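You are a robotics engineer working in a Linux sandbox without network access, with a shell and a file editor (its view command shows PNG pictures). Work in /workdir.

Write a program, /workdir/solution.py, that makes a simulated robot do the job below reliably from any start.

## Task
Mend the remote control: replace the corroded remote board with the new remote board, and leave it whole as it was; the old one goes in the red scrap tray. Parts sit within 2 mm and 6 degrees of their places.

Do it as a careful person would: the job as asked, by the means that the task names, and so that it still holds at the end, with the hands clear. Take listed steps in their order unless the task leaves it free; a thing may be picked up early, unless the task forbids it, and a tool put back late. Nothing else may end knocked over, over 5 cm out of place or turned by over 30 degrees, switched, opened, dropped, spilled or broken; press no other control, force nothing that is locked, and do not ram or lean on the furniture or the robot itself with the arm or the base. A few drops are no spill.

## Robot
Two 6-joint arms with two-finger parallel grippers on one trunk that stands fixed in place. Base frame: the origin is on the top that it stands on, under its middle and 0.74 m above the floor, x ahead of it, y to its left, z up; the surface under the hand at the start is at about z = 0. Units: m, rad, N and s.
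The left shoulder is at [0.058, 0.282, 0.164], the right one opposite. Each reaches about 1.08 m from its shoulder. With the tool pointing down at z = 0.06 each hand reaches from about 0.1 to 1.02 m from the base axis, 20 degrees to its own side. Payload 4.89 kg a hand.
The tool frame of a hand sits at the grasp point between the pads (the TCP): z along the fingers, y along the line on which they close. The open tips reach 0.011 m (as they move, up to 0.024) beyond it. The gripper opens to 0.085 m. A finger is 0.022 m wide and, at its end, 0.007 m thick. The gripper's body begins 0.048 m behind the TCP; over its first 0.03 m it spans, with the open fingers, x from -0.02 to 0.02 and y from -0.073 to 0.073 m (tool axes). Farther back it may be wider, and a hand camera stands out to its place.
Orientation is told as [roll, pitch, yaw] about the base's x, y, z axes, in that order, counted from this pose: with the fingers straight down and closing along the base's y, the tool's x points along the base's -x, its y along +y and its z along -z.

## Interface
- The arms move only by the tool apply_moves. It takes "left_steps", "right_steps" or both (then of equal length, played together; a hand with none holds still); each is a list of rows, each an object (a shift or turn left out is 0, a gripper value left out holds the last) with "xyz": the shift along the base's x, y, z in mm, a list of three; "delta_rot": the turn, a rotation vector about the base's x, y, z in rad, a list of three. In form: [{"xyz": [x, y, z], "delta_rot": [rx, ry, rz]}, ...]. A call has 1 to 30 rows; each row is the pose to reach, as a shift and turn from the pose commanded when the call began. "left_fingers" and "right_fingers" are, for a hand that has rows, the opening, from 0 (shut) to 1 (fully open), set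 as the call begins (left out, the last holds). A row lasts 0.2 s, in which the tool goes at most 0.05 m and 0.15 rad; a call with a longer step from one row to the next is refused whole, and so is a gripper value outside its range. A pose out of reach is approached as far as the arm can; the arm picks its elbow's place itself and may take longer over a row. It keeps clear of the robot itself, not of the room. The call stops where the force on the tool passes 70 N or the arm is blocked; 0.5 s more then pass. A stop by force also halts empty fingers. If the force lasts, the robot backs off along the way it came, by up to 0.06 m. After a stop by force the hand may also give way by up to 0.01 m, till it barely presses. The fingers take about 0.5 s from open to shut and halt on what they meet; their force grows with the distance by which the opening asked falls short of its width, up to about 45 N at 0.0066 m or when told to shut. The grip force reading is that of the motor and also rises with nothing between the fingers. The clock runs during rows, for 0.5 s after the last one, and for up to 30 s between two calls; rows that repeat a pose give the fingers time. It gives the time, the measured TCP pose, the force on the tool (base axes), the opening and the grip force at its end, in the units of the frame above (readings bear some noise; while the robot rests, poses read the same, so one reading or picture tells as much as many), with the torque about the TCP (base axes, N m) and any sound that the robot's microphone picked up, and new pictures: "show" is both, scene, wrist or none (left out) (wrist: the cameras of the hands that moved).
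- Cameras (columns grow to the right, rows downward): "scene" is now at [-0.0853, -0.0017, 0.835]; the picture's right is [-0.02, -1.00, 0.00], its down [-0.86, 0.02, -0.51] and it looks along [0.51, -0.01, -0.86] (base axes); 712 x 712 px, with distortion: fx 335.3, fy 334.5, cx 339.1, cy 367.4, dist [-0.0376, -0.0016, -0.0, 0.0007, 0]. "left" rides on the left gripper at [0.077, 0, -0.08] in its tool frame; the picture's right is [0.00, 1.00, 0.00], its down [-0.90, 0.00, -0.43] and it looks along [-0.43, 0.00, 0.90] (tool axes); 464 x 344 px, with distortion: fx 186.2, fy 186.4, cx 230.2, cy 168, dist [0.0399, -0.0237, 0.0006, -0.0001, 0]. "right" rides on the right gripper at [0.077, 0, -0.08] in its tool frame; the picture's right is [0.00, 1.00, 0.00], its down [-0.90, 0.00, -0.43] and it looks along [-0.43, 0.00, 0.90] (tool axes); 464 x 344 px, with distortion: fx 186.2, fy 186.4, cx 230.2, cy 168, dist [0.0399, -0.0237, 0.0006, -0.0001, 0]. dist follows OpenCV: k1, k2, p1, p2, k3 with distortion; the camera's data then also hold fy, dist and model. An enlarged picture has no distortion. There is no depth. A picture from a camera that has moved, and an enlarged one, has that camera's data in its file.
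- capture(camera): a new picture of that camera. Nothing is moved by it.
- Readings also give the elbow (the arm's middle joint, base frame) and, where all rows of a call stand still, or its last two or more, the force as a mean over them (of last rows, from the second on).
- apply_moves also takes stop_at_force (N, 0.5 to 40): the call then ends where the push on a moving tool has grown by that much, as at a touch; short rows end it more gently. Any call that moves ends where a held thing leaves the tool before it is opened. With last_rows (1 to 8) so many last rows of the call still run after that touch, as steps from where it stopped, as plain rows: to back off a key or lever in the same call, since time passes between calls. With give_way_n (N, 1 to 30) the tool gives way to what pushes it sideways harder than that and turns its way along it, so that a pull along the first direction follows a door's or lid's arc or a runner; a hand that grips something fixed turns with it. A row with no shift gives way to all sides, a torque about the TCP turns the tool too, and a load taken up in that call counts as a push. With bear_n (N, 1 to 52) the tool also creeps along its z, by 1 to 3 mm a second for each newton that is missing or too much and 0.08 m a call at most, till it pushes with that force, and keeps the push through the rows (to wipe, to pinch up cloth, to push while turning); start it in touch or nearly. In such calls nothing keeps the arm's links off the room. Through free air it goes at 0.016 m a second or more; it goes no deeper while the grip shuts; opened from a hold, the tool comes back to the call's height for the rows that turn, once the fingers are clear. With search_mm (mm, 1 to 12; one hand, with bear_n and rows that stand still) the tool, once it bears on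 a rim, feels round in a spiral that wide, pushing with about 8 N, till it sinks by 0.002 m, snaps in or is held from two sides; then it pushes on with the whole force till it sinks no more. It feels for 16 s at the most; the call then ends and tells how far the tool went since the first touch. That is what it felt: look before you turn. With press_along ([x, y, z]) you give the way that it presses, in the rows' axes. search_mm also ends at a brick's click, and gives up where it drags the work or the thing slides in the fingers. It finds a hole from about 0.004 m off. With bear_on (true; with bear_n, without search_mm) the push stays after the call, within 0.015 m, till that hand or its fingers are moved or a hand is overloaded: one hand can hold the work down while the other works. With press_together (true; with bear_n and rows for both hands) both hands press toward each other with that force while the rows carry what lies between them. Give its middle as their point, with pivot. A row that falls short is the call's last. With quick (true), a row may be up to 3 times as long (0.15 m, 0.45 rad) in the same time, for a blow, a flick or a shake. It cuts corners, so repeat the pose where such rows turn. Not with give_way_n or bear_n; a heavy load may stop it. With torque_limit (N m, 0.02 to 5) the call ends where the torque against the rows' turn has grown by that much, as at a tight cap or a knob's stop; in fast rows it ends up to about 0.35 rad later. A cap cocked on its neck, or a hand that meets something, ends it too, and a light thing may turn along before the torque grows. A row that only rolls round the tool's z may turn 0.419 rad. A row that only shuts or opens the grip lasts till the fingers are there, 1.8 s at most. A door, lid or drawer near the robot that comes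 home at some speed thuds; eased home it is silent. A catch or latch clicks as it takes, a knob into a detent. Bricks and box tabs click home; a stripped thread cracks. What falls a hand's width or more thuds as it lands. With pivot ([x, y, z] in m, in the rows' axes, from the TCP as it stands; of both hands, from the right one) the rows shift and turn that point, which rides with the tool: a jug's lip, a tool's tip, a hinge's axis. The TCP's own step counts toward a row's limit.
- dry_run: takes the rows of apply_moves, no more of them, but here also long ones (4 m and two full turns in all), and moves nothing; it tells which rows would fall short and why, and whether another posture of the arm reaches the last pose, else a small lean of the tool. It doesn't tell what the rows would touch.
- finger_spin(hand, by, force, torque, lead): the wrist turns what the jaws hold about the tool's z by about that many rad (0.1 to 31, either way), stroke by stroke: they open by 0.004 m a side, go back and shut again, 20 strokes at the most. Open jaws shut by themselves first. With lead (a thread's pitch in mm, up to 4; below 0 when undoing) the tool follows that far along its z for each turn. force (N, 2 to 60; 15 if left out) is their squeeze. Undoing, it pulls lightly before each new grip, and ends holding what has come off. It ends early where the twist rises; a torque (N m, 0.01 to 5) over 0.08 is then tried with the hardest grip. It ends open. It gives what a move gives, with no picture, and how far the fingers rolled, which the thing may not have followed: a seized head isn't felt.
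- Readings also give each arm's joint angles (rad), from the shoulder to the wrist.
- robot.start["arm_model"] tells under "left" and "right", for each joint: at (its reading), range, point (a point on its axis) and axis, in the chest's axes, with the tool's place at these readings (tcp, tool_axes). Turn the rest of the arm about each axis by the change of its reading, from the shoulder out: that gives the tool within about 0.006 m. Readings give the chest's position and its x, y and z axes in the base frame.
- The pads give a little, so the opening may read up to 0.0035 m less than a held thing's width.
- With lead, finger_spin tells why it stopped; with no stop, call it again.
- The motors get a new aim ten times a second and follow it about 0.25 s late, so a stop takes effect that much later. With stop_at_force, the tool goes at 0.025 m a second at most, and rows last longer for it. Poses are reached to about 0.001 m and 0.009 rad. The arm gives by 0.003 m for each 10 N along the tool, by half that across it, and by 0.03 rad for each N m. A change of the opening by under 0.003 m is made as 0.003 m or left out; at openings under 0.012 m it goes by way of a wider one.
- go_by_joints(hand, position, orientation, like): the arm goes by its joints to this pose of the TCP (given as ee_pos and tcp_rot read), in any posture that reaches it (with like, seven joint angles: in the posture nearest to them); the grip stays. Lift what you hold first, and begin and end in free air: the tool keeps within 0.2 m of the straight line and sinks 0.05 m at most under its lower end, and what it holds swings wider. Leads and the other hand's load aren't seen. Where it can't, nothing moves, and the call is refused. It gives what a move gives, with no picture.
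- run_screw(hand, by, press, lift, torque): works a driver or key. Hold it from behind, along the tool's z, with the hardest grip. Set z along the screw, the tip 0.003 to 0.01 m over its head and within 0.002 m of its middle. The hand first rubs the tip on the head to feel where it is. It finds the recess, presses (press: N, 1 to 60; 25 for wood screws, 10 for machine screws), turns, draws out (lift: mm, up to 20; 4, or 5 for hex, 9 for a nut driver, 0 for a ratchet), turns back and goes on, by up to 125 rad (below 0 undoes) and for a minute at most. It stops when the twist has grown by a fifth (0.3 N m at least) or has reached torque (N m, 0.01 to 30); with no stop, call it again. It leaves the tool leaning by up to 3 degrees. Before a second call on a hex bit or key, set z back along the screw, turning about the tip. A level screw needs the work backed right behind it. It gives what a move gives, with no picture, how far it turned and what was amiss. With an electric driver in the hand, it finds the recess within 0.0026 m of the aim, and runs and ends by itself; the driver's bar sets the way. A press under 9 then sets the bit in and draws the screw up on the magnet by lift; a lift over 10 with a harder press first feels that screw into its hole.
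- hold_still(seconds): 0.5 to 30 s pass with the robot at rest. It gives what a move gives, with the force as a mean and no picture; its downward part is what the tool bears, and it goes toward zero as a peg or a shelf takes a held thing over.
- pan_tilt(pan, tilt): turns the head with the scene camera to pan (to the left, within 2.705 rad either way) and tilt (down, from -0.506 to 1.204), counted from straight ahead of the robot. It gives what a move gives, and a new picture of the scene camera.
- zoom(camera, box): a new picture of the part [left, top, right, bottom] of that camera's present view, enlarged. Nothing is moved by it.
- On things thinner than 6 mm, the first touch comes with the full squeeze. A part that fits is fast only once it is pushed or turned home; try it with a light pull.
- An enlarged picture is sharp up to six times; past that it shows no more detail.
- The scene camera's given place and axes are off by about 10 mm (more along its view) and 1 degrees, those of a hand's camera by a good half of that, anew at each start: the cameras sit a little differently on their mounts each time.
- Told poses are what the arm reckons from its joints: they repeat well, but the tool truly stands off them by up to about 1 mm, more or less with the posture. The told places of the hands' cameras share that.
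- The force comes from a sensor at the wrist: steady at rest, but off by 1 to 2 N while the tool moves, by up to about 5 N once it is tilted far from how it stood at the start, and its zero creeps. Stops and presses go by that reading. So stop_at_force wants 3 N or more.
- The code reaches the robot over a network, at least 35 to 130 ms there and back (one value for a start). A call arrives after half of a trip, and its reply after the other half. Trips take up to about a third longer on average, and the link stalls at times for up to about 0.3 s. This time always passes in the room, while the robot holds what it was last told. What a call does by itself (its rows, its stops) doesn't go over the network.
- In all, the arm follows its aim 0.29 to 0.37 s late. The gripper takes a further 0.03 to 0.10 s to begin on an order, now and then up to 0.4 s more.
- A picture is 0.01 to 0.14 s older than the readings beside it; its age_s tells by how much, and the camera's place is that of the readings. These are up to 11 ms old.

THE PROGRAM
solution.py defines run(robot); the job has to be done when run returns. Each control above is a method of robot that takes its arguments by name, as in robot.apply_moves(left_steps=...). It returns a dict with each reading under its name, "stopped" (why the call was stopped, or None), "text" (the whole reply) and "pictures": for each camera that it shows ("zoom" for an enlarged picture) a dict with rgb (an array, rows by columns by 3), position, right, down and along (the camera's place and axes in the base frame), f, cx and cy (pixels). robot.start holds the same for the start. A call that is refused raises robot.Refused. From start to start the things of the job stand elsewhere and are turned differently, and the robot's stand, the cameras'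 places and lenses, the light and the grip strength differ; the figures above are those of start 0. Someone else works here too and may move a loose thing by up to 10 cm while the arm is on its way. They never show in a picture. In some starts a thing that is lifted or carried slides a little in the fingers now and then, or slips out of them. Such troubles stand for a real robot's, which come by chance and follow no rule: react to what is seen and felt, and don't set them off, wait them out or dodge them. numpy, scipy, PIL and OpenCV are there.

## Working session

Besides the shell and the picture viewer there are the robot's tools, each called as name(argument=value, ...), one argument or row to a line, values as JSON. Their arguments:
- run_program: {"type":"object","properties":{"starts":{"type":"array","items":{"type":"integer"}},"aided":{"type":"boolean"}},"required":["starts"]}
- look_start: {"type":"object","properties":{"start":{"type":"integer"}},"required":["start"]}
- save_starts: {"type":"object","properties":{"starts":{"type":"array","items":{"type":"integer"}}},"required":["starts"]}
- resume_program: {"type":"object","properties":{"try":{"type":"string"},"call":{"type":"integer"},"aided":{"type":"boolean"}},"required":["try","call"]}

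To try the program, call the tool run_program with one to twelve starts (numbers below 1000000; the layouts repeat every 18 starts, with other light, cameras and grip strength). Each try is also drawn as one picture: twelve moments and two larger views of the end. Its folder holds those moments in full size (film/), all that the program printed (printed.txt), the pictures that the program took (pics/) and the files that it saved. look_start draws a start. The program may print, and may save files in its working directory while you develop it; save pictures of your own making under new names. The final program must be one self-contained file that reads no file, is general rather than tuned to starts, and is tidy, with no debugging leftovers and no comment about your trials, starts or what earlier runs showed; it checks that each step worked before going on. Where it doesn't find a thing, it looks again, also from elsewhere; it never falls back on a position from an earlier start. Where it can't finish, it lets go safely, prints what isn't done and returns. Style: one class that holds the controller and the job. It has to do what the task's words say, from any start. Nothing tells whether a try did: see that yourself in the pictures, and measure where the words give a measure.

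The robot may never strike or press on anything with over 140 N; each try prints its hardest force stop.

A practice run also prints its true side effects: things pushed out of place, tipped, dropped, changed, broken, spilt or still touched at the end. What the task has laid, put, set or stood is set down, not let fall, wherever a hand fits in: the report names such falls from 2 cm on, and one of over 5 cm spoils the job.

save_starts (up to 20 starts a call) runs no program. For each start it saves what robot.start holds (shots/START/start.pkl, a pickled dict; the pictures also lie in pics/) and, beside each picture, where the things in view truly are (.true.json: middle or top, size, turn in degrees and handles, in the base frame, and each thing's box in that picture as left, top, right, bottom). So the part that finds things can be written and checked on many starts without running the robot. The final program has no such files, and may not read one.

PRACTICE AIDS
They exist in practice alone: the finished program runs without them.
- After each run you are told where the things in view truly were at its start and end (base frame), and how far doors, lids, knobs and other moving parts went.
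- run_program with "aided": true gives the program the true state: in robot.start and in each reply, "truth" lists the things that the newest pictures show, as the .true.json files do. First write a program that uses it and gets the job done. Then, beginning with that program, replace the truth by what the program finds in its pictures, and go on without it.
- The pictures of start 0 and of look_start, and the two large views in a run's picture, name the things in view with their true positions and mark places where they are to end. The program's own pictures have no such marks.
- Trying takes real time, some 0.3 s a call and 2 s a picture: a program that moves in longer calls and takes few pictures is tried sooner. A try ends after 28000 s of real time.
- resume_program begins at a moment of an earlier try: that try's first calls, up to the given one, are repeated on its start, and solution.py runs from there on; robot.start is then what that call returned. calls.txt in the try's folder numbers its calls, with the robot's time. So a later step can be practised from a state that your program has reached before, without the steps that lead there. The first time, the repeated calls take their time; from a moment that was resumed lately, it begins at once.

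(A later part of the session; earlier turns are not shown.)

```bash
cd /workdir && sed -n 460,960p dev/main.py
```

```text
        above = self.clear(goal)
        self.move(self.hand, above, **(self.fingers(self.hand, opening) if opening else {}))
        if above[2, 3] > goal[2, 3] + MM:
            self.move(self.hand, goal, 0.025, stop_at_force=7)

    def carry(self, place):
        self.travel(self.tool_for(place))

    def park(self, hand):
        """Take a hand up and out to its own side, clear of the work and of the head's view."""
        goal = self.pose((0.5, 0.42 if hand == "left" else -0.45, 0.34)) @ FINGERS_DOWN
        aim = self.aims[hand]
        if aim[2, 3] < 0.32:
            self.move(hand, self.raised(aim, min(0.34 - aim[2, 3], 0.15)))
        self.move(hand, goal, 0.22)

    # ------------------------------------------------------------------ looking

    def calibrate(self):
        """Work out how the camera sits on the hand from views of the new board, then feel the height."""
        self.mount, self.calibrated = np.eye(4), False
        self.locate("new board")
        board, sights = self.level(self.places["new board"]), []
        for x, y, z, turn in ((30, 0, 45, 0), (20, 45, 65, 0.5), (-5, 35, 45, 1.5), (30, -50, 50, 0)):
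            place = board @ self.pose(np.array([x, y * self.side(), z]) * MM, (0, 0, turn * self.side()))
            self.travel(self.tool_at(place, FULL_OPENING))
            view = self.look()
            if not self.track("new board", view):
                raise InterruptedError("the new board is no longer where it was")
            sights.append((view, self.match(self.shapes["new board"], self.places["new board"], view, 2)))

        def mount(x):
            along_tool = inv(view.told)[:3, :3] @ view.tool[:3, :3]
            return self.pose(along_tool @ (x[0], x[1], 0), x[2:5])

        def misfit(x):
            return np.concatenate([
                self.misfit(found, self.nudged(board, x[5:]), seen, seen.told @ mount(x))
                for seen, found in sights])

        best = least_squares(misfit, np.zeros(11), loss="soft_l1", f_scale=0.3, x_scale=0.001)
        if np.percentile(np.abs(best.fun), 80) > 0.6:
            raise InterruptedError("the views of the new board disagree")
        self.mount, self.calibrated = mount(best.x), True
        self.places["new board"] = self.nudged(board, best.x[5:])
        self.measure_height()
        self.settle_survey()

    def measure_height(self):
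        self.locate("remote", LOOSE)
        seen = self.places["remote"][2, 3]
        top = self.touch_face_plate(self.level(self.places["remote"]))
        self.rise()
        self.floor = top - SEAT["face plate"] - SIZE["face plate"][2]
        view = self.look()
        self.mount = inv(view.told) @ self.raised(view.pose, self.floor - seen)
        for name in ("remote", "new board"):
            self.places[name] = self.raised(self.places[name], self.floor - seen)
        if not self.refine("remote", self.remounted(view), LOOSE):
            raise InterruptedError("the remote is no longer where it was")

    def remounted(self, view):
        view.pose = view.told @ self.mount
        return view

    def settle_survey(self):
        """The head's camera is off by a centimetre or so: move what it found by its error at the remote."""
        shift = (self.places["remote"] - self.first_sight)[:2, 3]
        for name, place in self.places.items():
            if name not in ("remote", "new board"):
                place[2, 3] = self.floor
                if norm(shift) < 0.04:
                    place[:2, 3] += shift

    def look(self):
        """A picture from the working hand; a held part's pose in the hand is measured anew in it."""
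        self.stay(self.hand, show="wrist")
        view = self.view_of(self.reply["pictures"][self.hand], self.mount)
        view.tool, opening = self.tool(self.hand), self.opening(self.hand)
        half, tip = opening / 2, self.tip_reach(opening)
        for side in (np.array([1, 1, 1]), np.array([1, -1, 1])):
            view.boxes += [(view.tool, side * low, side * high) for low, high in (
                ((-0.012, half - 0.001, tip - 0.04), (0.012, half + 0.009, tip + 0.001)),
                ((-0.014, half, tip - 0.06), (0.014, half + 0.027, tip - 0.024)),
                ((-0.02, 0.7 * half, -0.075), (0.02, 0.073, tip - 0.04)))]
        view.boxes.append((view.tool, (-0.038, -0.04, -0.075), (0.02, 0.04, -0.048)))
        if self.held:
            view.shows_hold = self.measure_hold(view)
            corner = SIZE[self.held] * (0.5, 0.5, 1) + (MM, MM, 0)
            view.boxes.append((self.held_pose(), corner * (-1, -1, 0), corner))
        return view

    def measure_hold(self, view):
        """Measure the held part's pose in the hand; tells whether its edges stood out well enough."""
        self.check_grip()
        shape, guess = self.shapes[self.held], self.held_pose()
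        if self.held == "keypad":
            squash = min(1, self.opening(self.hand) / SIZE["keypad"][1])
            shape = SimpleNamespace(**{**vars(shape), "points": shape.points * (1, squash, 1)})
        for pitch in (0, 0.1, -0.1, 0.2, -0.2, 0.35, -0.35):
            tipped = guess @ self.pose(turn=(0, pitch, 0))
            for place, quality in self.find(shape, tipped, view, (0.025, 0.002), [0], LOOSE)[:1]:
                if quality > 0.6 and abs(self.apply(inv(view.tool), place[:3, 3])[1]) < 2 * MM:
                    self.in_hand = inv(view.tool) @ place
                    return True
        return False

    def locate(self, name, freedom=None):
        """Find a thing with the hand's camera; if it has gone, search for it first. Gives the view."""
        for attempt in range(5):
            place = self.level(self.places[name])
            place[2, 3] = self.floor
            if self.held:
                toward = np.sign(self.apply(inv(place), self.places["job board"][:3, 3])[1]) or 1
                beside = (SIZE[self.kind(name)][1] / 2 + 0.042) * toward * (-1) ** attempt
                self.carry(place @ self.pose((0.008, beside, CARRY_HEIGHT)))
            else:
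                height = LOOK_HEIGHT + 0.02 * (attempt + (not self.calibrated))
                self.travel(self.tool_at(place @ self.pose((0.02, 0, height)), FULL_OPENING), FULL_OPENING)
            view = self.look()
            if self.track(name, view, freedom):
                return view
            if not self.search(name, view, self.places[name]) and attempt >= bool(self.held):
                self.search_from_above(name)
        raise RuntimeError(f"cannot find the {name}")

    def heading(self):
        return self.pose(turn=(0, 0, -self.side() * 1.2))

    def search_from_above(self, name):
        if self.held:
            aside = self.level(self.places["body" if name == "scrap tray" else "scrap tray"])
            self.carry(self.raised(aside, CARRY_HEIGHT))
        else:
            self.park(self.hand)
        if not any(self.search(name, view) for view in self.overviews()):
            raise RuntimeError(f"cannot find the {name}")

    def overviews(self):
        """Enlarged pictures of the work zone from the head, turned a little further for each."""
        x0, x1, y0, y1 = WORK_ZONE
        for pan in (0.0, 0.25, -0.25):
            self.reply = self.robot.pan_tilt(pan=pan, tilt=1.1)
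            whole = self.view_of(self.reply["pictures"]["scene"])
            pixels = self.project(whole, np.array([(x, y, 0) for x in (x0, x1) for y in (y0, y1)]))
            box = np.clip(np.r_[pixels.min(0), pixels.max(0)], 0, min(whole.image.shape[:2]))
            yield self.view_of(self.robot.zoom(camera="scene", box=box.astype(int).tolist())["pictures"]["zoom"])

    def heights(self, name):
        """The heights at which a thing may lie."""
        levels = (0, SIZE["rest"][2], SEAT["new board"]) if name in GRIP else (0,)
        return [self.floor + level for level in levels]

    def search(self, name, view, near=None):
        """Look for a thing in any position, around a place or in the whole work zone."""
        x0, x1, y0, y1 = WORK_ZONE
        middle, span = ((x0 + x1) / 2, (y0 + y1) / 2), ((x1 - x0) / 2, (y1 - y0) / 2)
        if near is not None:
            middle, span = near[:2, 3], (0.13, 0.13)
        kind = self.kind(name)
        cell = 5 * MM if kind == "job board" else 2 * MM
        half = np.pi if kind in ("remote", "keypad") else np.pi / 2
        turns = np.arange(-half, half, 4 * cell / SIZE[kind][0]) + self.yaw(self.places.get(name, np.eye(4)))
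        heights = self.heights(name) if near is not None else [np.mean(self.heights(name))]
        found = [hit for z in heights
                 for hit in self.find(self.shapes[kind], self.pose((*middle, z)), view, span, turns, LOOSE, cell, 6)]
        return self.accept(name, found, 0.5)

    def find_rests(self, view):
        board = self.places["job board"]
        found = self.find(self.shapes["rest"], board, view, SIZE["job board"][:2] / 2, [0], LOOSE, 1.5 * MM, 8)
        rests = []
        for place, quality in found:
            if quality > 0.7 and all(norm((place - other)[:2, 3]) > 0.04 for other in rests):
                rests.append(place)
        self.places.update({f"rest {index}": place for index, place in enumerate(rests)})

    def track(self, name, view, freedom=None):
        """Find a thing within a few centimetres of where it is thought to be."""
        if freedom is None:
            freedom = LOOSE if name in GRIP else STANDING
        guess = self.level(self.places[name])
        own = [guess[2, 3]] if name in GRIP or freedom is LOOSE else [self.floor]
        for z in own + self.heights(name):
            guess[2, 3] = z
            found = self.find(self.shapes[self.kind(name)], guess, view, (0.03, 0.03),
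                              np.arange(-3, 4) * 0.025, freedom)
            if self.accept(name, found, 0.6):
                return True
        return False

    def refine(self, name, view, freedom):
        """Measure a thing afresh that should not have moved; fails if it has."""
        known = self.places[name]
        found = self.find(self.shapes[name], known, view, (0.018, 0.004), [0], freedom)
        return bool(found) and norm((found[0][0] - known)[:3, 3]) < 3 * MM and self.accept(name, found, 0.6)

    def accept(self, name, found, needed):
        place, quality = max(found, key=lambda hit: hit[1], default=(None, 0))
        if quality < needed:
            return False
        self.places[name] = place if name in ("remote", "body", "keypad") else self.facing(place, self.heading())
        return True

    # ------------------------------------------------------------------ fitting edges to pictures

    @staticmethod
    def view_of(picture, mount=np.eye(4)):
        told = np.eye(4)
        axes = np.column_stack([picture["right"], picture["down"], picture["along"]])
        told[:3, :3], told[:3, 3] = Rotation.from_matrix(axes).as_matrix(), picture["position"]
        return SimpleNamespace(
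            told=told, pose=told @ mount, boxes=[], dist=picture.get("dist", np.zeros(5)),
            focal=np.array([picture["f"], picture.get("fy", picture["f"])]),
            centre=np.array([picture["cx"], picture["cy"]]),
            image=cv2.GaussianBlur(picture["rgb"].astype(np.float32), (0, 0), 0.7))

    @staticmethod
    def project(view, points, camera=None):
        camera = view.pose if camera is None else camera
        local = (points - camera[:3, 3]) @ camera[:3, :3]
        x, y = (local[..., i] / np.maximum(local[..., 2], MM) for i in (0, 1))
        k1, k2, p1, p2, k3 = view.dist
        r2 = np.minimum(x * x + y * y, 3.0)
        gain = 1 + r2 * (k1 + r2 * (k2 + r2 * k3))
        bent = np.stack([x * gain + 2 * p1 * x * y + p2 * (r2 + 2 * x * x),
                         y * gain + 2 * p2 * x * y + p1 * (r2 + 2 * y * y)], -1)
        return bent * view.focal + view.centre

    @staticmethod
    def sample(image, pixels):
        return cv2.remap(image, pixels.astype(np.float32), None, cv2.INTER_LINEAR,
                         borderMode=cv2.BORDER_REPLICATE)

    def visible(self, view, points, pixels):
        """Which points lie in the picture and behind neither the gripper nor its load."""
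        seen = ((pixels > 3) & (pixels < np.array(view.image.shape[1::-1]) - 4)).all(-1)
        for frame, low, high in view.boxes:
            eye = self.apply(inv(frame), view.pose[:3, 3])
            ray = self.apply(inv(frame), points) - eye + 1e-9
            a, b = (low - eye) / ray, (high - eye) / ray
            enter, leave = np.minimum(a, b).max(-1), np.maximum(a, b).min(-1)
            seen &= (enter > leave) | (enter > 1) | (leave < 0)
        return seen

    def silhouette(self, shape, place, view):
        """Of the levels of each edge sample, the one that lies outermost as the camera sees it."""
        eye = self.apply(inv(place), view.pose[:3, 3])
        outward = np.cross(np.cross((0, 0, 1), shape.normals), shape.points[:, 0] - eye)
        outward *= np.sign((outward * shape.normals).sum(1))[:, None]
        level = np.einsum("nkj,nj->nk", shape.points, outward).argmax(1)
        return shape.points[np.arange(len(level)), level]

    def match(self, shape, place, view, reach):
        """For each edge sample, the likeliest edge in the picture within so many pixels across it."""
        points = self.silhouette(shape, place, view)
        pixels, along, out = (self.project(view, self.apply(place, points + 1e-4 * step))
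                              for step in (0, np.cross((0, 0, 1), shape.normals), shape.normals))
        along = (along - pixels) / (norm(along - pixels, axis=1, keepdims=True) + 1e-12)
        across = along[:, ::-1] * (1, -1)
        across *= np.sign((across * (out - pixels)).sum(1))[:, None]
        steps = np.arange(-reach - 1.5, reach + 1.6, 0.5)
        line = pixels[:, None] + across[:, None] * steps[:, None]
        colours = np.mean([self.sample(view.image, line + k * along[:, None]) for k in (-1, 0, 1)], 0)
        profile = np.einsum("nsj,nj->ns", colours, shape.cues)
        slope = profile[:, 4:] - profile[:, :-4]
        before, here, after, steps = slope[:, :-2], slope[:, 1:-1], slope[:, 2:], steps[3:-3]
        contrast = here / (colours[:, 3:-3].max(2) + 12)
        merit = np.minimum(contrast, 0.6) * np.exp(-0.5 * (steps / (0.8 * reach)) ** 2)
        merit *= (here >= before) & (here > after) & (contrast > 0.07)
        best = np.arange(len(points)), merit.argmax(1)
        offset = steps[best[1]] + 0.25 * ((before - after) / np.minimum(before - 2 * here + after, -1e-6))[best]
        seen = self.visible(view, self.apply(place, points), pixels)
        hit = seen & (merit[best] > 0)
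        return SimpleNamespace(
            points=points[hit], across=across[hit], pixels=(pixels + across * offset[:, None])[hit],
            weights=np.minimum(contrast[best] / 0.25, 1)[hit], seen=seen, close=hit & (np.abs(offset) < 1.5))

    def misfit(self, found, place, view, camera=None):
        pixels = self.project(view, self.apply(place, found.points), camera)
        return ((pixels - found.pixels) * found.across).sum(1)

    def fit(self, shape, guess, view, freedom):
        """Pull a model on to the picture's edges. Gives its pose and the share of edges that agree."""
        place = guess
        for reach in (6, 4, 3, 2, 2, 2):
            found = self.match(shape, place, view, reach)
            for _ in range(3):
                error = self.misfit(found, place, view)
                slopes = np.array([(self.misfit(found, self.nudged(place, step), view) - error) / 1e-5
                                   for step in np.eye(6) * 1e-5])
                weighted = slopes * found.weights / (1 + (4 * error / reach) ** 2) ** 2
                strayed = self.vector(inv(guess) @ place)
                place = self.nudged(place, -np.linalg.solve(
                    weighted @ slopes.T + np.diag(freedom ** -2), weighted @ error + strayed / freedom ** 2))
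        found = self.match(shape, place, view, 2)
        shares = [found.close[group].sum() / max(found.seen[group].sum(), 0.25 * group.sum()) for group in shape.groups]
        return place, 0.5 * (min(shares) + np.mean(shares))

    def find(self, shape, around, view, span, turns, freedom, cell=MM, count=3):
        """Slide and turn a model in the plane of a pose, and fit it where it agrees best."""
        height = shape.points[:, 0, 2].mean()
        margin = int(norm(shape.points[..., :2], axis=-1).max() / cell * 1.25) + 2
        nx, ny = (int(half / cell) for half in span)
        x, y = np.meshgrid(*(np.arange(-n - margin, n + margin + 1) * cell for n in (nx, ny)))
        plane = self.apply(around, np.dstack([x, y, np.full_like(x, height)]))
        pixels = self.project(view, plane)
        flat = cv2.GaussianBlur(self.sample(view.image, pixels), (0, 0), 0.8)
        slopes = np.array(np.gradient(flat, axis=(1, 0))) / (flat.max(2, keepdims=True) + 12)
        slopes *= self.visible(view, plane, pixels)[..., None]
        fields = {}
        for cue in map(tuple, np.unique(shape.cues, axis=0)):
            slope = slopes @ np.float32(cue)
            fields[cue] = slope / np.sqrt((slope ** 2).sum(0) + 0.04 ** 2)
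        eye = self.apply(inv(around), view.pose[:3, 3])
        some = np.linspace(0, len(shape.cues) - 1, min(len(shape.cues), 130)).astype(int)
        best = np.full((2 * ny + 1, 2 * nx + 1), -np.inf, np.float32)
        best_turn = np.zeros_like(best)
        for turn in turns:
            turned = self.pose(turn=(0, 0, turn))
            rays = self.apply(turned, self.silhouette(shape, around @ turned, view)[some]) - eye
            cells = (eye + rays * (height - eye[2]) / rays[:, 2:])[:, :2] / cell + margin
            cells = np.clip(np.round(cells).astype(int), 0, 2 * margin)
            normals = np.float32(self.apply(turned, shape.normals[some]))
            score = np.zeros_like(best)
            for (i, j), normal, cue in zip(cells, normals, shape.cues[some]):
                window = fields[tuple(cue)][:, j:j + 2 * ny + 1, i:i + 2 * nx + 1]
                score += normal[0] * window[0] + normal[1] * window[1]
            best_turn[score > best] = turn
            best = np.maximum(best, score)
        peaks = np.argwhere(best >= cv2.dilate(best, np.ones((7, 7))))
        peaks = peaks[np.argsort(-best[tuple(peaks.T)])][:count]
        guesses = [around @ self.pose(((i - nx) * cell, (j - ny) * cell, 0), (0, 0, best_turn[j, i]))
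                   for j, i in peaks]
        return sorted((self.fit(shape, guess, view, freedom) for guess in guesses), key=lambda hit: -hit[1])

    # ------------------------------------------------------------------ models of the things (mm)

    @staticmethod
    def contour(cue, size, levels, counts, radius=0.0, centre=(0, 0), outer=True):
        """Edge samples round a rounded rectangle, at levels given as (height, inset).

        counts tells how many lie on each end, on each side and on each corner.
        """
        half = np.array(size) / 2 - radius
        samples = []
        for quarter in range(4):
            angle = quarter * np.pi / 2
            normal = np.array([np.cos(angle), np.sin(angle)])
            out, along = normal * half, normal[::-1] * (-1, 1) * half
            count = counts[quarter % 2]
            samples += [(out + along * ((2 * k + 1) / count - 1), normal) for k in range(count)]
            arc = [angle + (k + 0.5) / counts[2] * np.pi / 2 for k in range(counts[2])]
            samples += [(out + along, np.array([np.cos(a), np.sin(a)])) for a in arc]
        return [([(*(centre + point + normal * (radius - inset)), z) for z, inset in (levels * 4)[:4]],
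                 (*normal, 0), CUES[cue], outer) for point, normal in samples]

    def build_shapes(self):
        contour = self.contour
        grid = [(14.5 * i, 12.5 * j) for i in range(-3, 4) for j in (-1, 0, 1)]

        def pattern(cue, size, z):
            return [s for centre in grid for s in contour(cue, size, [(z, 0)], (2, 2, 0), 0, centre, False)]

        def pin_holes(z):
            return [s for x in (-57.5, 57.5)
                    for s in contour("hole", (3.6, 3.6), [(z, 0)], (0, 0, 2), 1.8, (x, 0))]

        def keys(low, top):
            colours = {"red": grid[2], "green": grid[-3], "yellow": grid[-2], "blue": grid[-1]}
            return [s for cue, centre in colours.items() for s in contour(
                cue, (6.7, 6.4), [(top - 2, 0), (low, 0), (top, 2)], (2, 2, 0), 1.5, centre, False)]

        def rim(z):
            return contour("pale", (142.8, 50), [(z + 11.9, 0), (z, 0)], (12, 40, 3), 5.6)

        def board(name, pads):
            return contour(name, (130, 38), [(1.6, 0)], (12, 36, 0), 2) + pattern(pads, (8.15, 7.45), 1.7)

        shell = contour("black", (184.6, 50), [(13, 0), (1.2, 0), (0, 1.2)], (16, 55, 3), 6.3, (20, 0))
        cover = contour("black", (39.3, 50), [(22.5, 0), (25.6, 1.3), (27, 4.5), (1.2, 0)], (10, 8, 2), 6.3, (92.6, 0))
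        shell = [s for s in shell if s[0][0][0] < 60]
        cover = [s for s in cover if s[0][0][0] > 82]
        shapes = {
            "job board": contour("blue", (600, 240), [(0, 0)], (20, 45, 0), 12),
            "scrap tray": contour("red", (170, 85), [(17.5, 0), (0, 2)], (14, 28, 3), 8),
            "rest": contour("black", (100, 20), [(7, 0), (8, 1), (1, 0)], (8, 24, 0), 1.5),
            "body": shell + cover,
            "remote": rim(13) + cover + keys(24.9, 30),
            "face plate": rim(0) + pattern("hole", (8.7, 8), 11.9),
            "keypad": contour("pale", (130, 38.1), [(2, 0), (0, 0)], (12, 36, 0), 1.5) + pin_holes(2) + keys(2, 10),
            "old board": board("old board", "pad on brown"),
            "new board": board("new board", "pad on green")}
        for name, samples in shapes.items():
            points, normals, cues, outer = map(np.array, zip(*samples))
            ends = np.abs(normals[:, 0]) > 0.3
            groups = [group for group in (outer & ends, outer & ~ends, ~outer) if group.any()]
            shapes[name] = SimpleNamespace(points=points * MM, normals=normals, cues=cues, groups=groups)
        return shapes

    # ------------------------------------------------------------------ geometry

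    @staticmethod
    def kind(name):
        return "rest" if name.startswith("rest") else name

    @staticmethod
    def pose(shift=(0, 0, 0), turn=(0, 0, 0)):
        matrix = np.eye(4)
        matrix[:3, :3], matrix[:3, 3] = Rotation.from_rotvec(turn).as_matrix(), shift
        return matrix

    @staticmethod
    def vector(place):
        return np.r_[place[:3, 3], Rotation.from_matrix(place[:3, :3]).as_rotvec()]

    @staticmethod
    def apply(place, points):
        return np.asarray(points) @ place[:3, :3].T + place[:3, 3]

    def nudged(self, place, step):
        return place @ self.pose(step[:3], step[3:])

    def raised(self, place, height):
        return self.pose((0, 0, height)) @ place

    @staticmethod
    def yaw(place):
        return np.arctan2(place[1, 0], place[0, 0])

    def level(self, place):
        return self.pose(place[:3, 3], (0, 0, self.yaw(place)))

    def facing(self, place, other):
        """A symmetric thing's pose, turned half round if it then points more nearly like another."""
        return place if place[:3, 0] @ other[:3, 0] >= 0 else place @ self.pose(turn=(0, 0, np.pi))

    @staticmethod
    def corners(name):
        return np.array([SIZE[name] * (x, y, 0) for x in (-0.5, 0.5) for y in (-0.5, 0.5)])

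    @staticmethod
    def grid(length, width):
        return np.array([(x * length, y * width, 0) for x in np.linspace(-0.5, 0.5, 15)
                         for y in np.linspace(-0.5, 0.5, 7)])

    def footprint(self, name):
        return self.apply(self.places[name], self.grid(*SIZE[name][:2]))

    def distance_to(self, name, points):
        """How far points lie outside a thing's outline, seen from above; below 0 inside it."""
        middle = (BODY_MIDDLE if name in ("remote", "body") else 0, 0)
        local = self.apply(inv(self.level(self.places[name])), points)[:, :2] - middle
        return (np.abs(local) - SIZE[self.kind(name)][:2] / 2).max(1)


def run(robot):
    RemoteMender(robot).mend()
```

```bash
cd /workdir && cat dev/dbg.py dev/lg.sh dev/replay.py dev/mk.py dev/sheet.py dev/g1.py; ls runs dev
```

```text
# ======================= debug wrapper =======================
np.set_printoptions(suppress=True, linewidth=200)
import builtins
LOG = open("log.txt", "w", buffering=1)


def print(*a):
    builtins.print(*a, file=LOG)
    if str(a[0]).startswith(("Trying", "Stopped", "The remote is", "The hands")):
        builtins.print(str(a[0])[:110])


TN = {"remote": "remote body", "body": "remote body", "face plate": "face plate", "keypad": "rubber keypad",
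      "old board": "corroded remote board", "new board": "new remote board", "scrap tray": "scrap tray", "job board": "job board"}


class Spy:
    def __init__(self, robot):
        self._r = robot
        self.start = robot.start
        self.Refused = robot.Refused
        self.n = 0
        self.truth = {t["name"]: t for t in robot.start.get("truth", [])}
        self.tt = {k: 0 for k in self.truth}

    def __getattr__(self, name):
        f = getattr(self._r, name)

        def call(**kw):
            rep = f(**kw)
            self.n += 1
            for t in rep.get("truth", None) or []:
                self.truth[t["name"]] = t
                self.tt[t["name"]] = self.n
            if kw.get("show"):
                self.last_shown, self.shown_n = rep, self.n
            extra = [l for l in rep["text"].split("\n") if l.startswith("heard") or l.startswith("stopped")]
            if name == "apply_moves":
                h = "left" if "left_steps" in kw else "right"
                opts = {k: (round(float(v), 3) if isinstance(v, float) else v) for k, v in kw.items() if "steps" not in k}
                print(f"  #{self.n} {rep['time_s']:.0f}s {h[0]} n{len(kw[h + '_steps'])} {rep[h + '_ee_pos']} {rep[h + '_tcp_rot']} F{rep[h + '_force']} w{rep[h + '_gripper_width']} g{rep[h + '_grip_force']} {opts or ''} {[e[:70] for e in extra] or ''}")
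            else:
                print(f"  #{self.n} {name} {extra or ''}")
            return rep
        return call


class Dbg(RemoteMender):
    def err(self, name, place):
        t = self.robot.truth.get(TN.get(name, ""))
        v = self.vector(place)
        txt = f"{name} at {np.round(v[:3] * 1000, 1)} yaw {np.degrees(np.arctan2(place[1, 0], place[0, 0])):.1f} tilt {np.degrees(np.arccos(min(1, place[2, 2]))):.1f}"
        if t and "centre" in t:
            c = self.apply(place, (BODY_MIDDLE if name in ("remote", "body") else 0, 0, 0))
            e = (c[:2] - t["centre"][:2]) * 1000
            dy = (np.degrees(np.arctan2(place[1, 0], place[0, 0])) - t["yaw"] + 45) % 90 - 45
            txt += f" | ERR xy {np.round(e, 1)} z {(c[2] - t['foot_top_z'][0]) * 1000:.1f} yaw {dy:.1f} (tilt {t['tilt']}, age {self.robot.n - self.robot.tt[t['name']]})"
        return txt

    def accept(self, name, found, needed):
        ok = super().accept(name, found, needed)
        if not needed:
            return ok
        qs = [round(float(q), 2) for _, q in found][:4]
        print(" ACCEPT" if ok else " REJECT", qs, self.err(name, self.places[name] if ok else max(found, key=lambda h: h[1])[0]) if found else name)
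        return ok

    def measure_hold(self, view):
        name = self.held
        ok = super().measure_hold(view)
        print(" HOLD" if ok else " NOHOLD", np.round(self.vector(self.in_hand @ FINGERS_DOWN) * 1000, 1), self.err(name, self.held_pose()))
        return ok

    def look(self, *a, **k):
        import pickle, copy
        state = copy.deepcopy({k: getattr(self, k) for k in ("places", "held", "in_hand", "mount", "floor", "hand", "aims", "calibrated")})
        try:
            return super().look(*a, **k)
        finally:
            rep = self.robot.last_shown
            pickle.dump((state, rep, dict(self.robot.truth)), open(f"look{self.robot.shown_n:03d}.pkl", "wb"))

    def persist(self, what, step):
        print("=====", what)
        super().persist(what, step)
        if what.startswith("calib"):
            print(" MOUNT", np.round(self.vector(self.mount) * 1000, 1), "floor", round(self.floor * 1000, 2))
            for n, p in self.places.items():
                print("   ", self.err(n, p))


def run(robot):
    Dbg(Spy(robot)).mend()
#!/bin/bash
# condensed log: lg.sh RUN START [width]
d=/workdir/runs/$(printf %03d $1)_start$2; f=$d/log.txt; [ -f $f ] || f=$d/printed.txt
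awk '/^  #/{n=$1; if ($0 ~ /heard|stopped/ && $0 !~ /stop_at_force.: 4/) print substr($0,1,230); next}{print n, $0}' $f | sed -e 's/ at \[[^]]*\] yaw [-0-9.]*//' -e 's/, age [0-9]*//' -e 's/  */ /g' -e 's/stopped in row//' -e 's/ (left hand): the force on the tool changed.*//' | cut -c1-${3:-170}
import sys,pickle,glob,copy; sys.path.insert(0,'/workdir/dev')
from main import *
np.set_printoptions(suppress=True, linewidth=200)
TN = {"remote": "remote body", "body": "remote body", "face plate": "face plate", "keypad": "rubber keypad",
      "old board": "corroded remote board", "new board": "new remote board", "scrap tray": "scrap tray", "job board": "job board"}
class Fake:
    def __init__(s,rep): s.start=rep
    def apply_moves(s,**k): return s.start
def path(run,n): return glob.glob(f'/workdir/runs/{run[0]:03d}_start{run[1]}/look{n:03d}.pkl')[0]
def load(run,n=None):
    state,rep,truth=pickle.load(open(path(run,n) if n is not None else run,'rb'))
    m=RemoteMender(Fake(rep))
    for k,v in state.items(): setattr(m,k,v)
    v=m.look(); m.truth=truth
    return m,v
def err(m,name,place):
    t=m.truth.get(TN.get(name,''))
    if not t: return np.round(place[:3,3]*1000,1)
    c=m.apply(place,(BODY_MIDDLE if name in('remote','body') else 0,0,0))
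    return np.round(np.r_[(c[:2]-t['centre'][:2])*1000,(c[2]-t['foot_top_z'][0])*1000,(np.degrees(np.arctan2(place[1,0],place[0,0]))-t['yaw']+45)%90-45],1)
def overlay(m,v,items,S=2,gamma=0.7,crop=None):
    im=cv2.resize(np.clip(255*(v.image/255)**gamma,0,255).astype(np.uint8),None,fx=S,fy=S,interpolation=cv2.INTER_CUBIC)
    for name,place in items:
        sh=m.shapes[m.kind(name)]
        f=m.match(sh,place,v,2); px=m.project(v,m.apply(place,m.silhouette(sh,place,v)))
        for p,se,cl in zip(px,f.seen,f.close):
            cv2.circle(im,tuple(np.round((p+0.5)*S-0.5).astype(int)),1,(0,255,0) if cl else (255,0,0) if se else (255,255,0),-1)
    if crop: im=im[crop[1]*S:crop[3]*S,crop[0]*S:crop[2]*S]
    return im
def save(ims,cols=3,out='/workdir/pics/s.png'):
    h=max(i.shape[0] for i in ims); w=max(i.shape[1] for i in ims)
    W=np.zeros((h*((len(ims)+cols-1)//cols),w*min(cols,len(ims)),3),np.uint8)
    for k,i in enumerate(ims): W[k//cols*h:k//cols*h+i.shape[0],k%cols*w:k%cols*w+i.shape[1]]=i
    cv2.imwrite(out,W[...,::-1])
"""mk.py RUN START N body.py : solution.py = main + dbg + state of look N + def go(m) from body.py"""
import sys,pickle,base64
run,start,n,body=sys.argv[1:5]
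state,_,_=pickle.load(open(f'/workdir/runs/{int(run):03d}_start{start}/look{int(n):03d}.pkl','rb'))
s=open('/workdir/dev/main.py').read()+open('/workdir/dev/dbg.py').read()+open(body).read()
s+=f'''
def run(robot):
    import pickle,base64
    m=Dbg(Spy(robot))
    for k,v in pickle.loads(base64.b64decode({base64.b64encode(pickle.dumps(state))!r})).items(): setattr(m,k,v)
    m.closed=False
    go(m)
'''
open('/workdir/solution.py','w').write(s)
import sys, glob
from PIL import Image, ImageDraw
def sheet(files, out, cols=3, w=464):
    h=int(w*0.75)
    W=Image.new('RGB',(w*min(cols,len(files)),h*((len(files)+cols-1)//cols)))
    for k,f in enumerate(files):
        i=Image.open(f).convert('RGB'); s=min(w/i.width,h/i.height); i=i.resize((int(i.width*s),int(i.height*s)),Image.LANCZOS)
        ImageDraw.Draw(i).text((3,3),f.split('/')[-1],fill=(255,255,0))
        W.paste(i,((k%cols)*w,(k//cols)*h))
    W.save(out)
if __name__=='__main__':
    import os
    out='/workdir/pics/s.png'
    if os.path.exists(out): os.remove(out)
    run=glob.glob(f'/workdir/runs/{int(sys.argv[1]):03d}_*')[0]
    fs=[]
    for a in sys.argv[4:]:
        fs+=sorted(glob.glob(f'{run}/pics/{a.zfill(3) if a.isdigit() else a}*.png'))
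    sheet(fs, out, int(sys.argv[2]), int(sys.argv[3]))

def go(m):
    a=m.raised(m.level(m.places['body']),CARRY_HEIGHT); b=m.raised(m.level(m.places['rest 1']),CARRY_HEIGHT)
    m.locate("keypad"); place=m.level(m.places["keypad"])
    for sq in (0.028,0.024,0.031,0.035):
      try:
        print("SQ",sq)
        m.travel(m.tool_at(m.raised(place,0.012),sq),0.047)
        m.approach('left',m.tool_at(m.raised(place,0.0006),sq))
        m.set_fingers('left',sq)
        m.feel(m.tool_at(m.raised(place,-0.003),sq),0.002)
        m.held,m.in_hand='keypad',inv(m.tool('left'))@place
        m.rise(); m.look()
        for k in range(3):
            m.carry(b); m.carry(a); m.look()
        m.carry(m.raised(place,0.012)); m.approach('left',m.tool_for(m.raised(place,0.0045))); m.feel(m.tool_for(m.raised(place,-0.002)))
        m.let_go()
      except InterruptedError as e:
        print("Stopped",e)
      m.locate('keypad'); place=m.level(m.places['keypad'])
      if place[2,3]<0.024: break
dev:
base.py
dbg.py
e1.py
e2.py
e3.py
e4.py
e5.py
e6.py
e7.py
g1.py
geo.pkl
geo.py
geo2.pkl
geo2.py
geo3.py
io_.py
lg.sh
main.py
mk.py
rect.py
replay.py
sheet.py
t1.py
t_scene.py
vis.py

runs:
002_start1
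003_start1
004_start1
005_start1
006_start8
007_start8
008_start8
009_start8
010_start8
011_start1
012_start1
013_start1
014_start1
015_start1
016_start1
017_start0
017_start1
017_start2
017_start5
018_start1
019_start1
020_start1
021_start1
```

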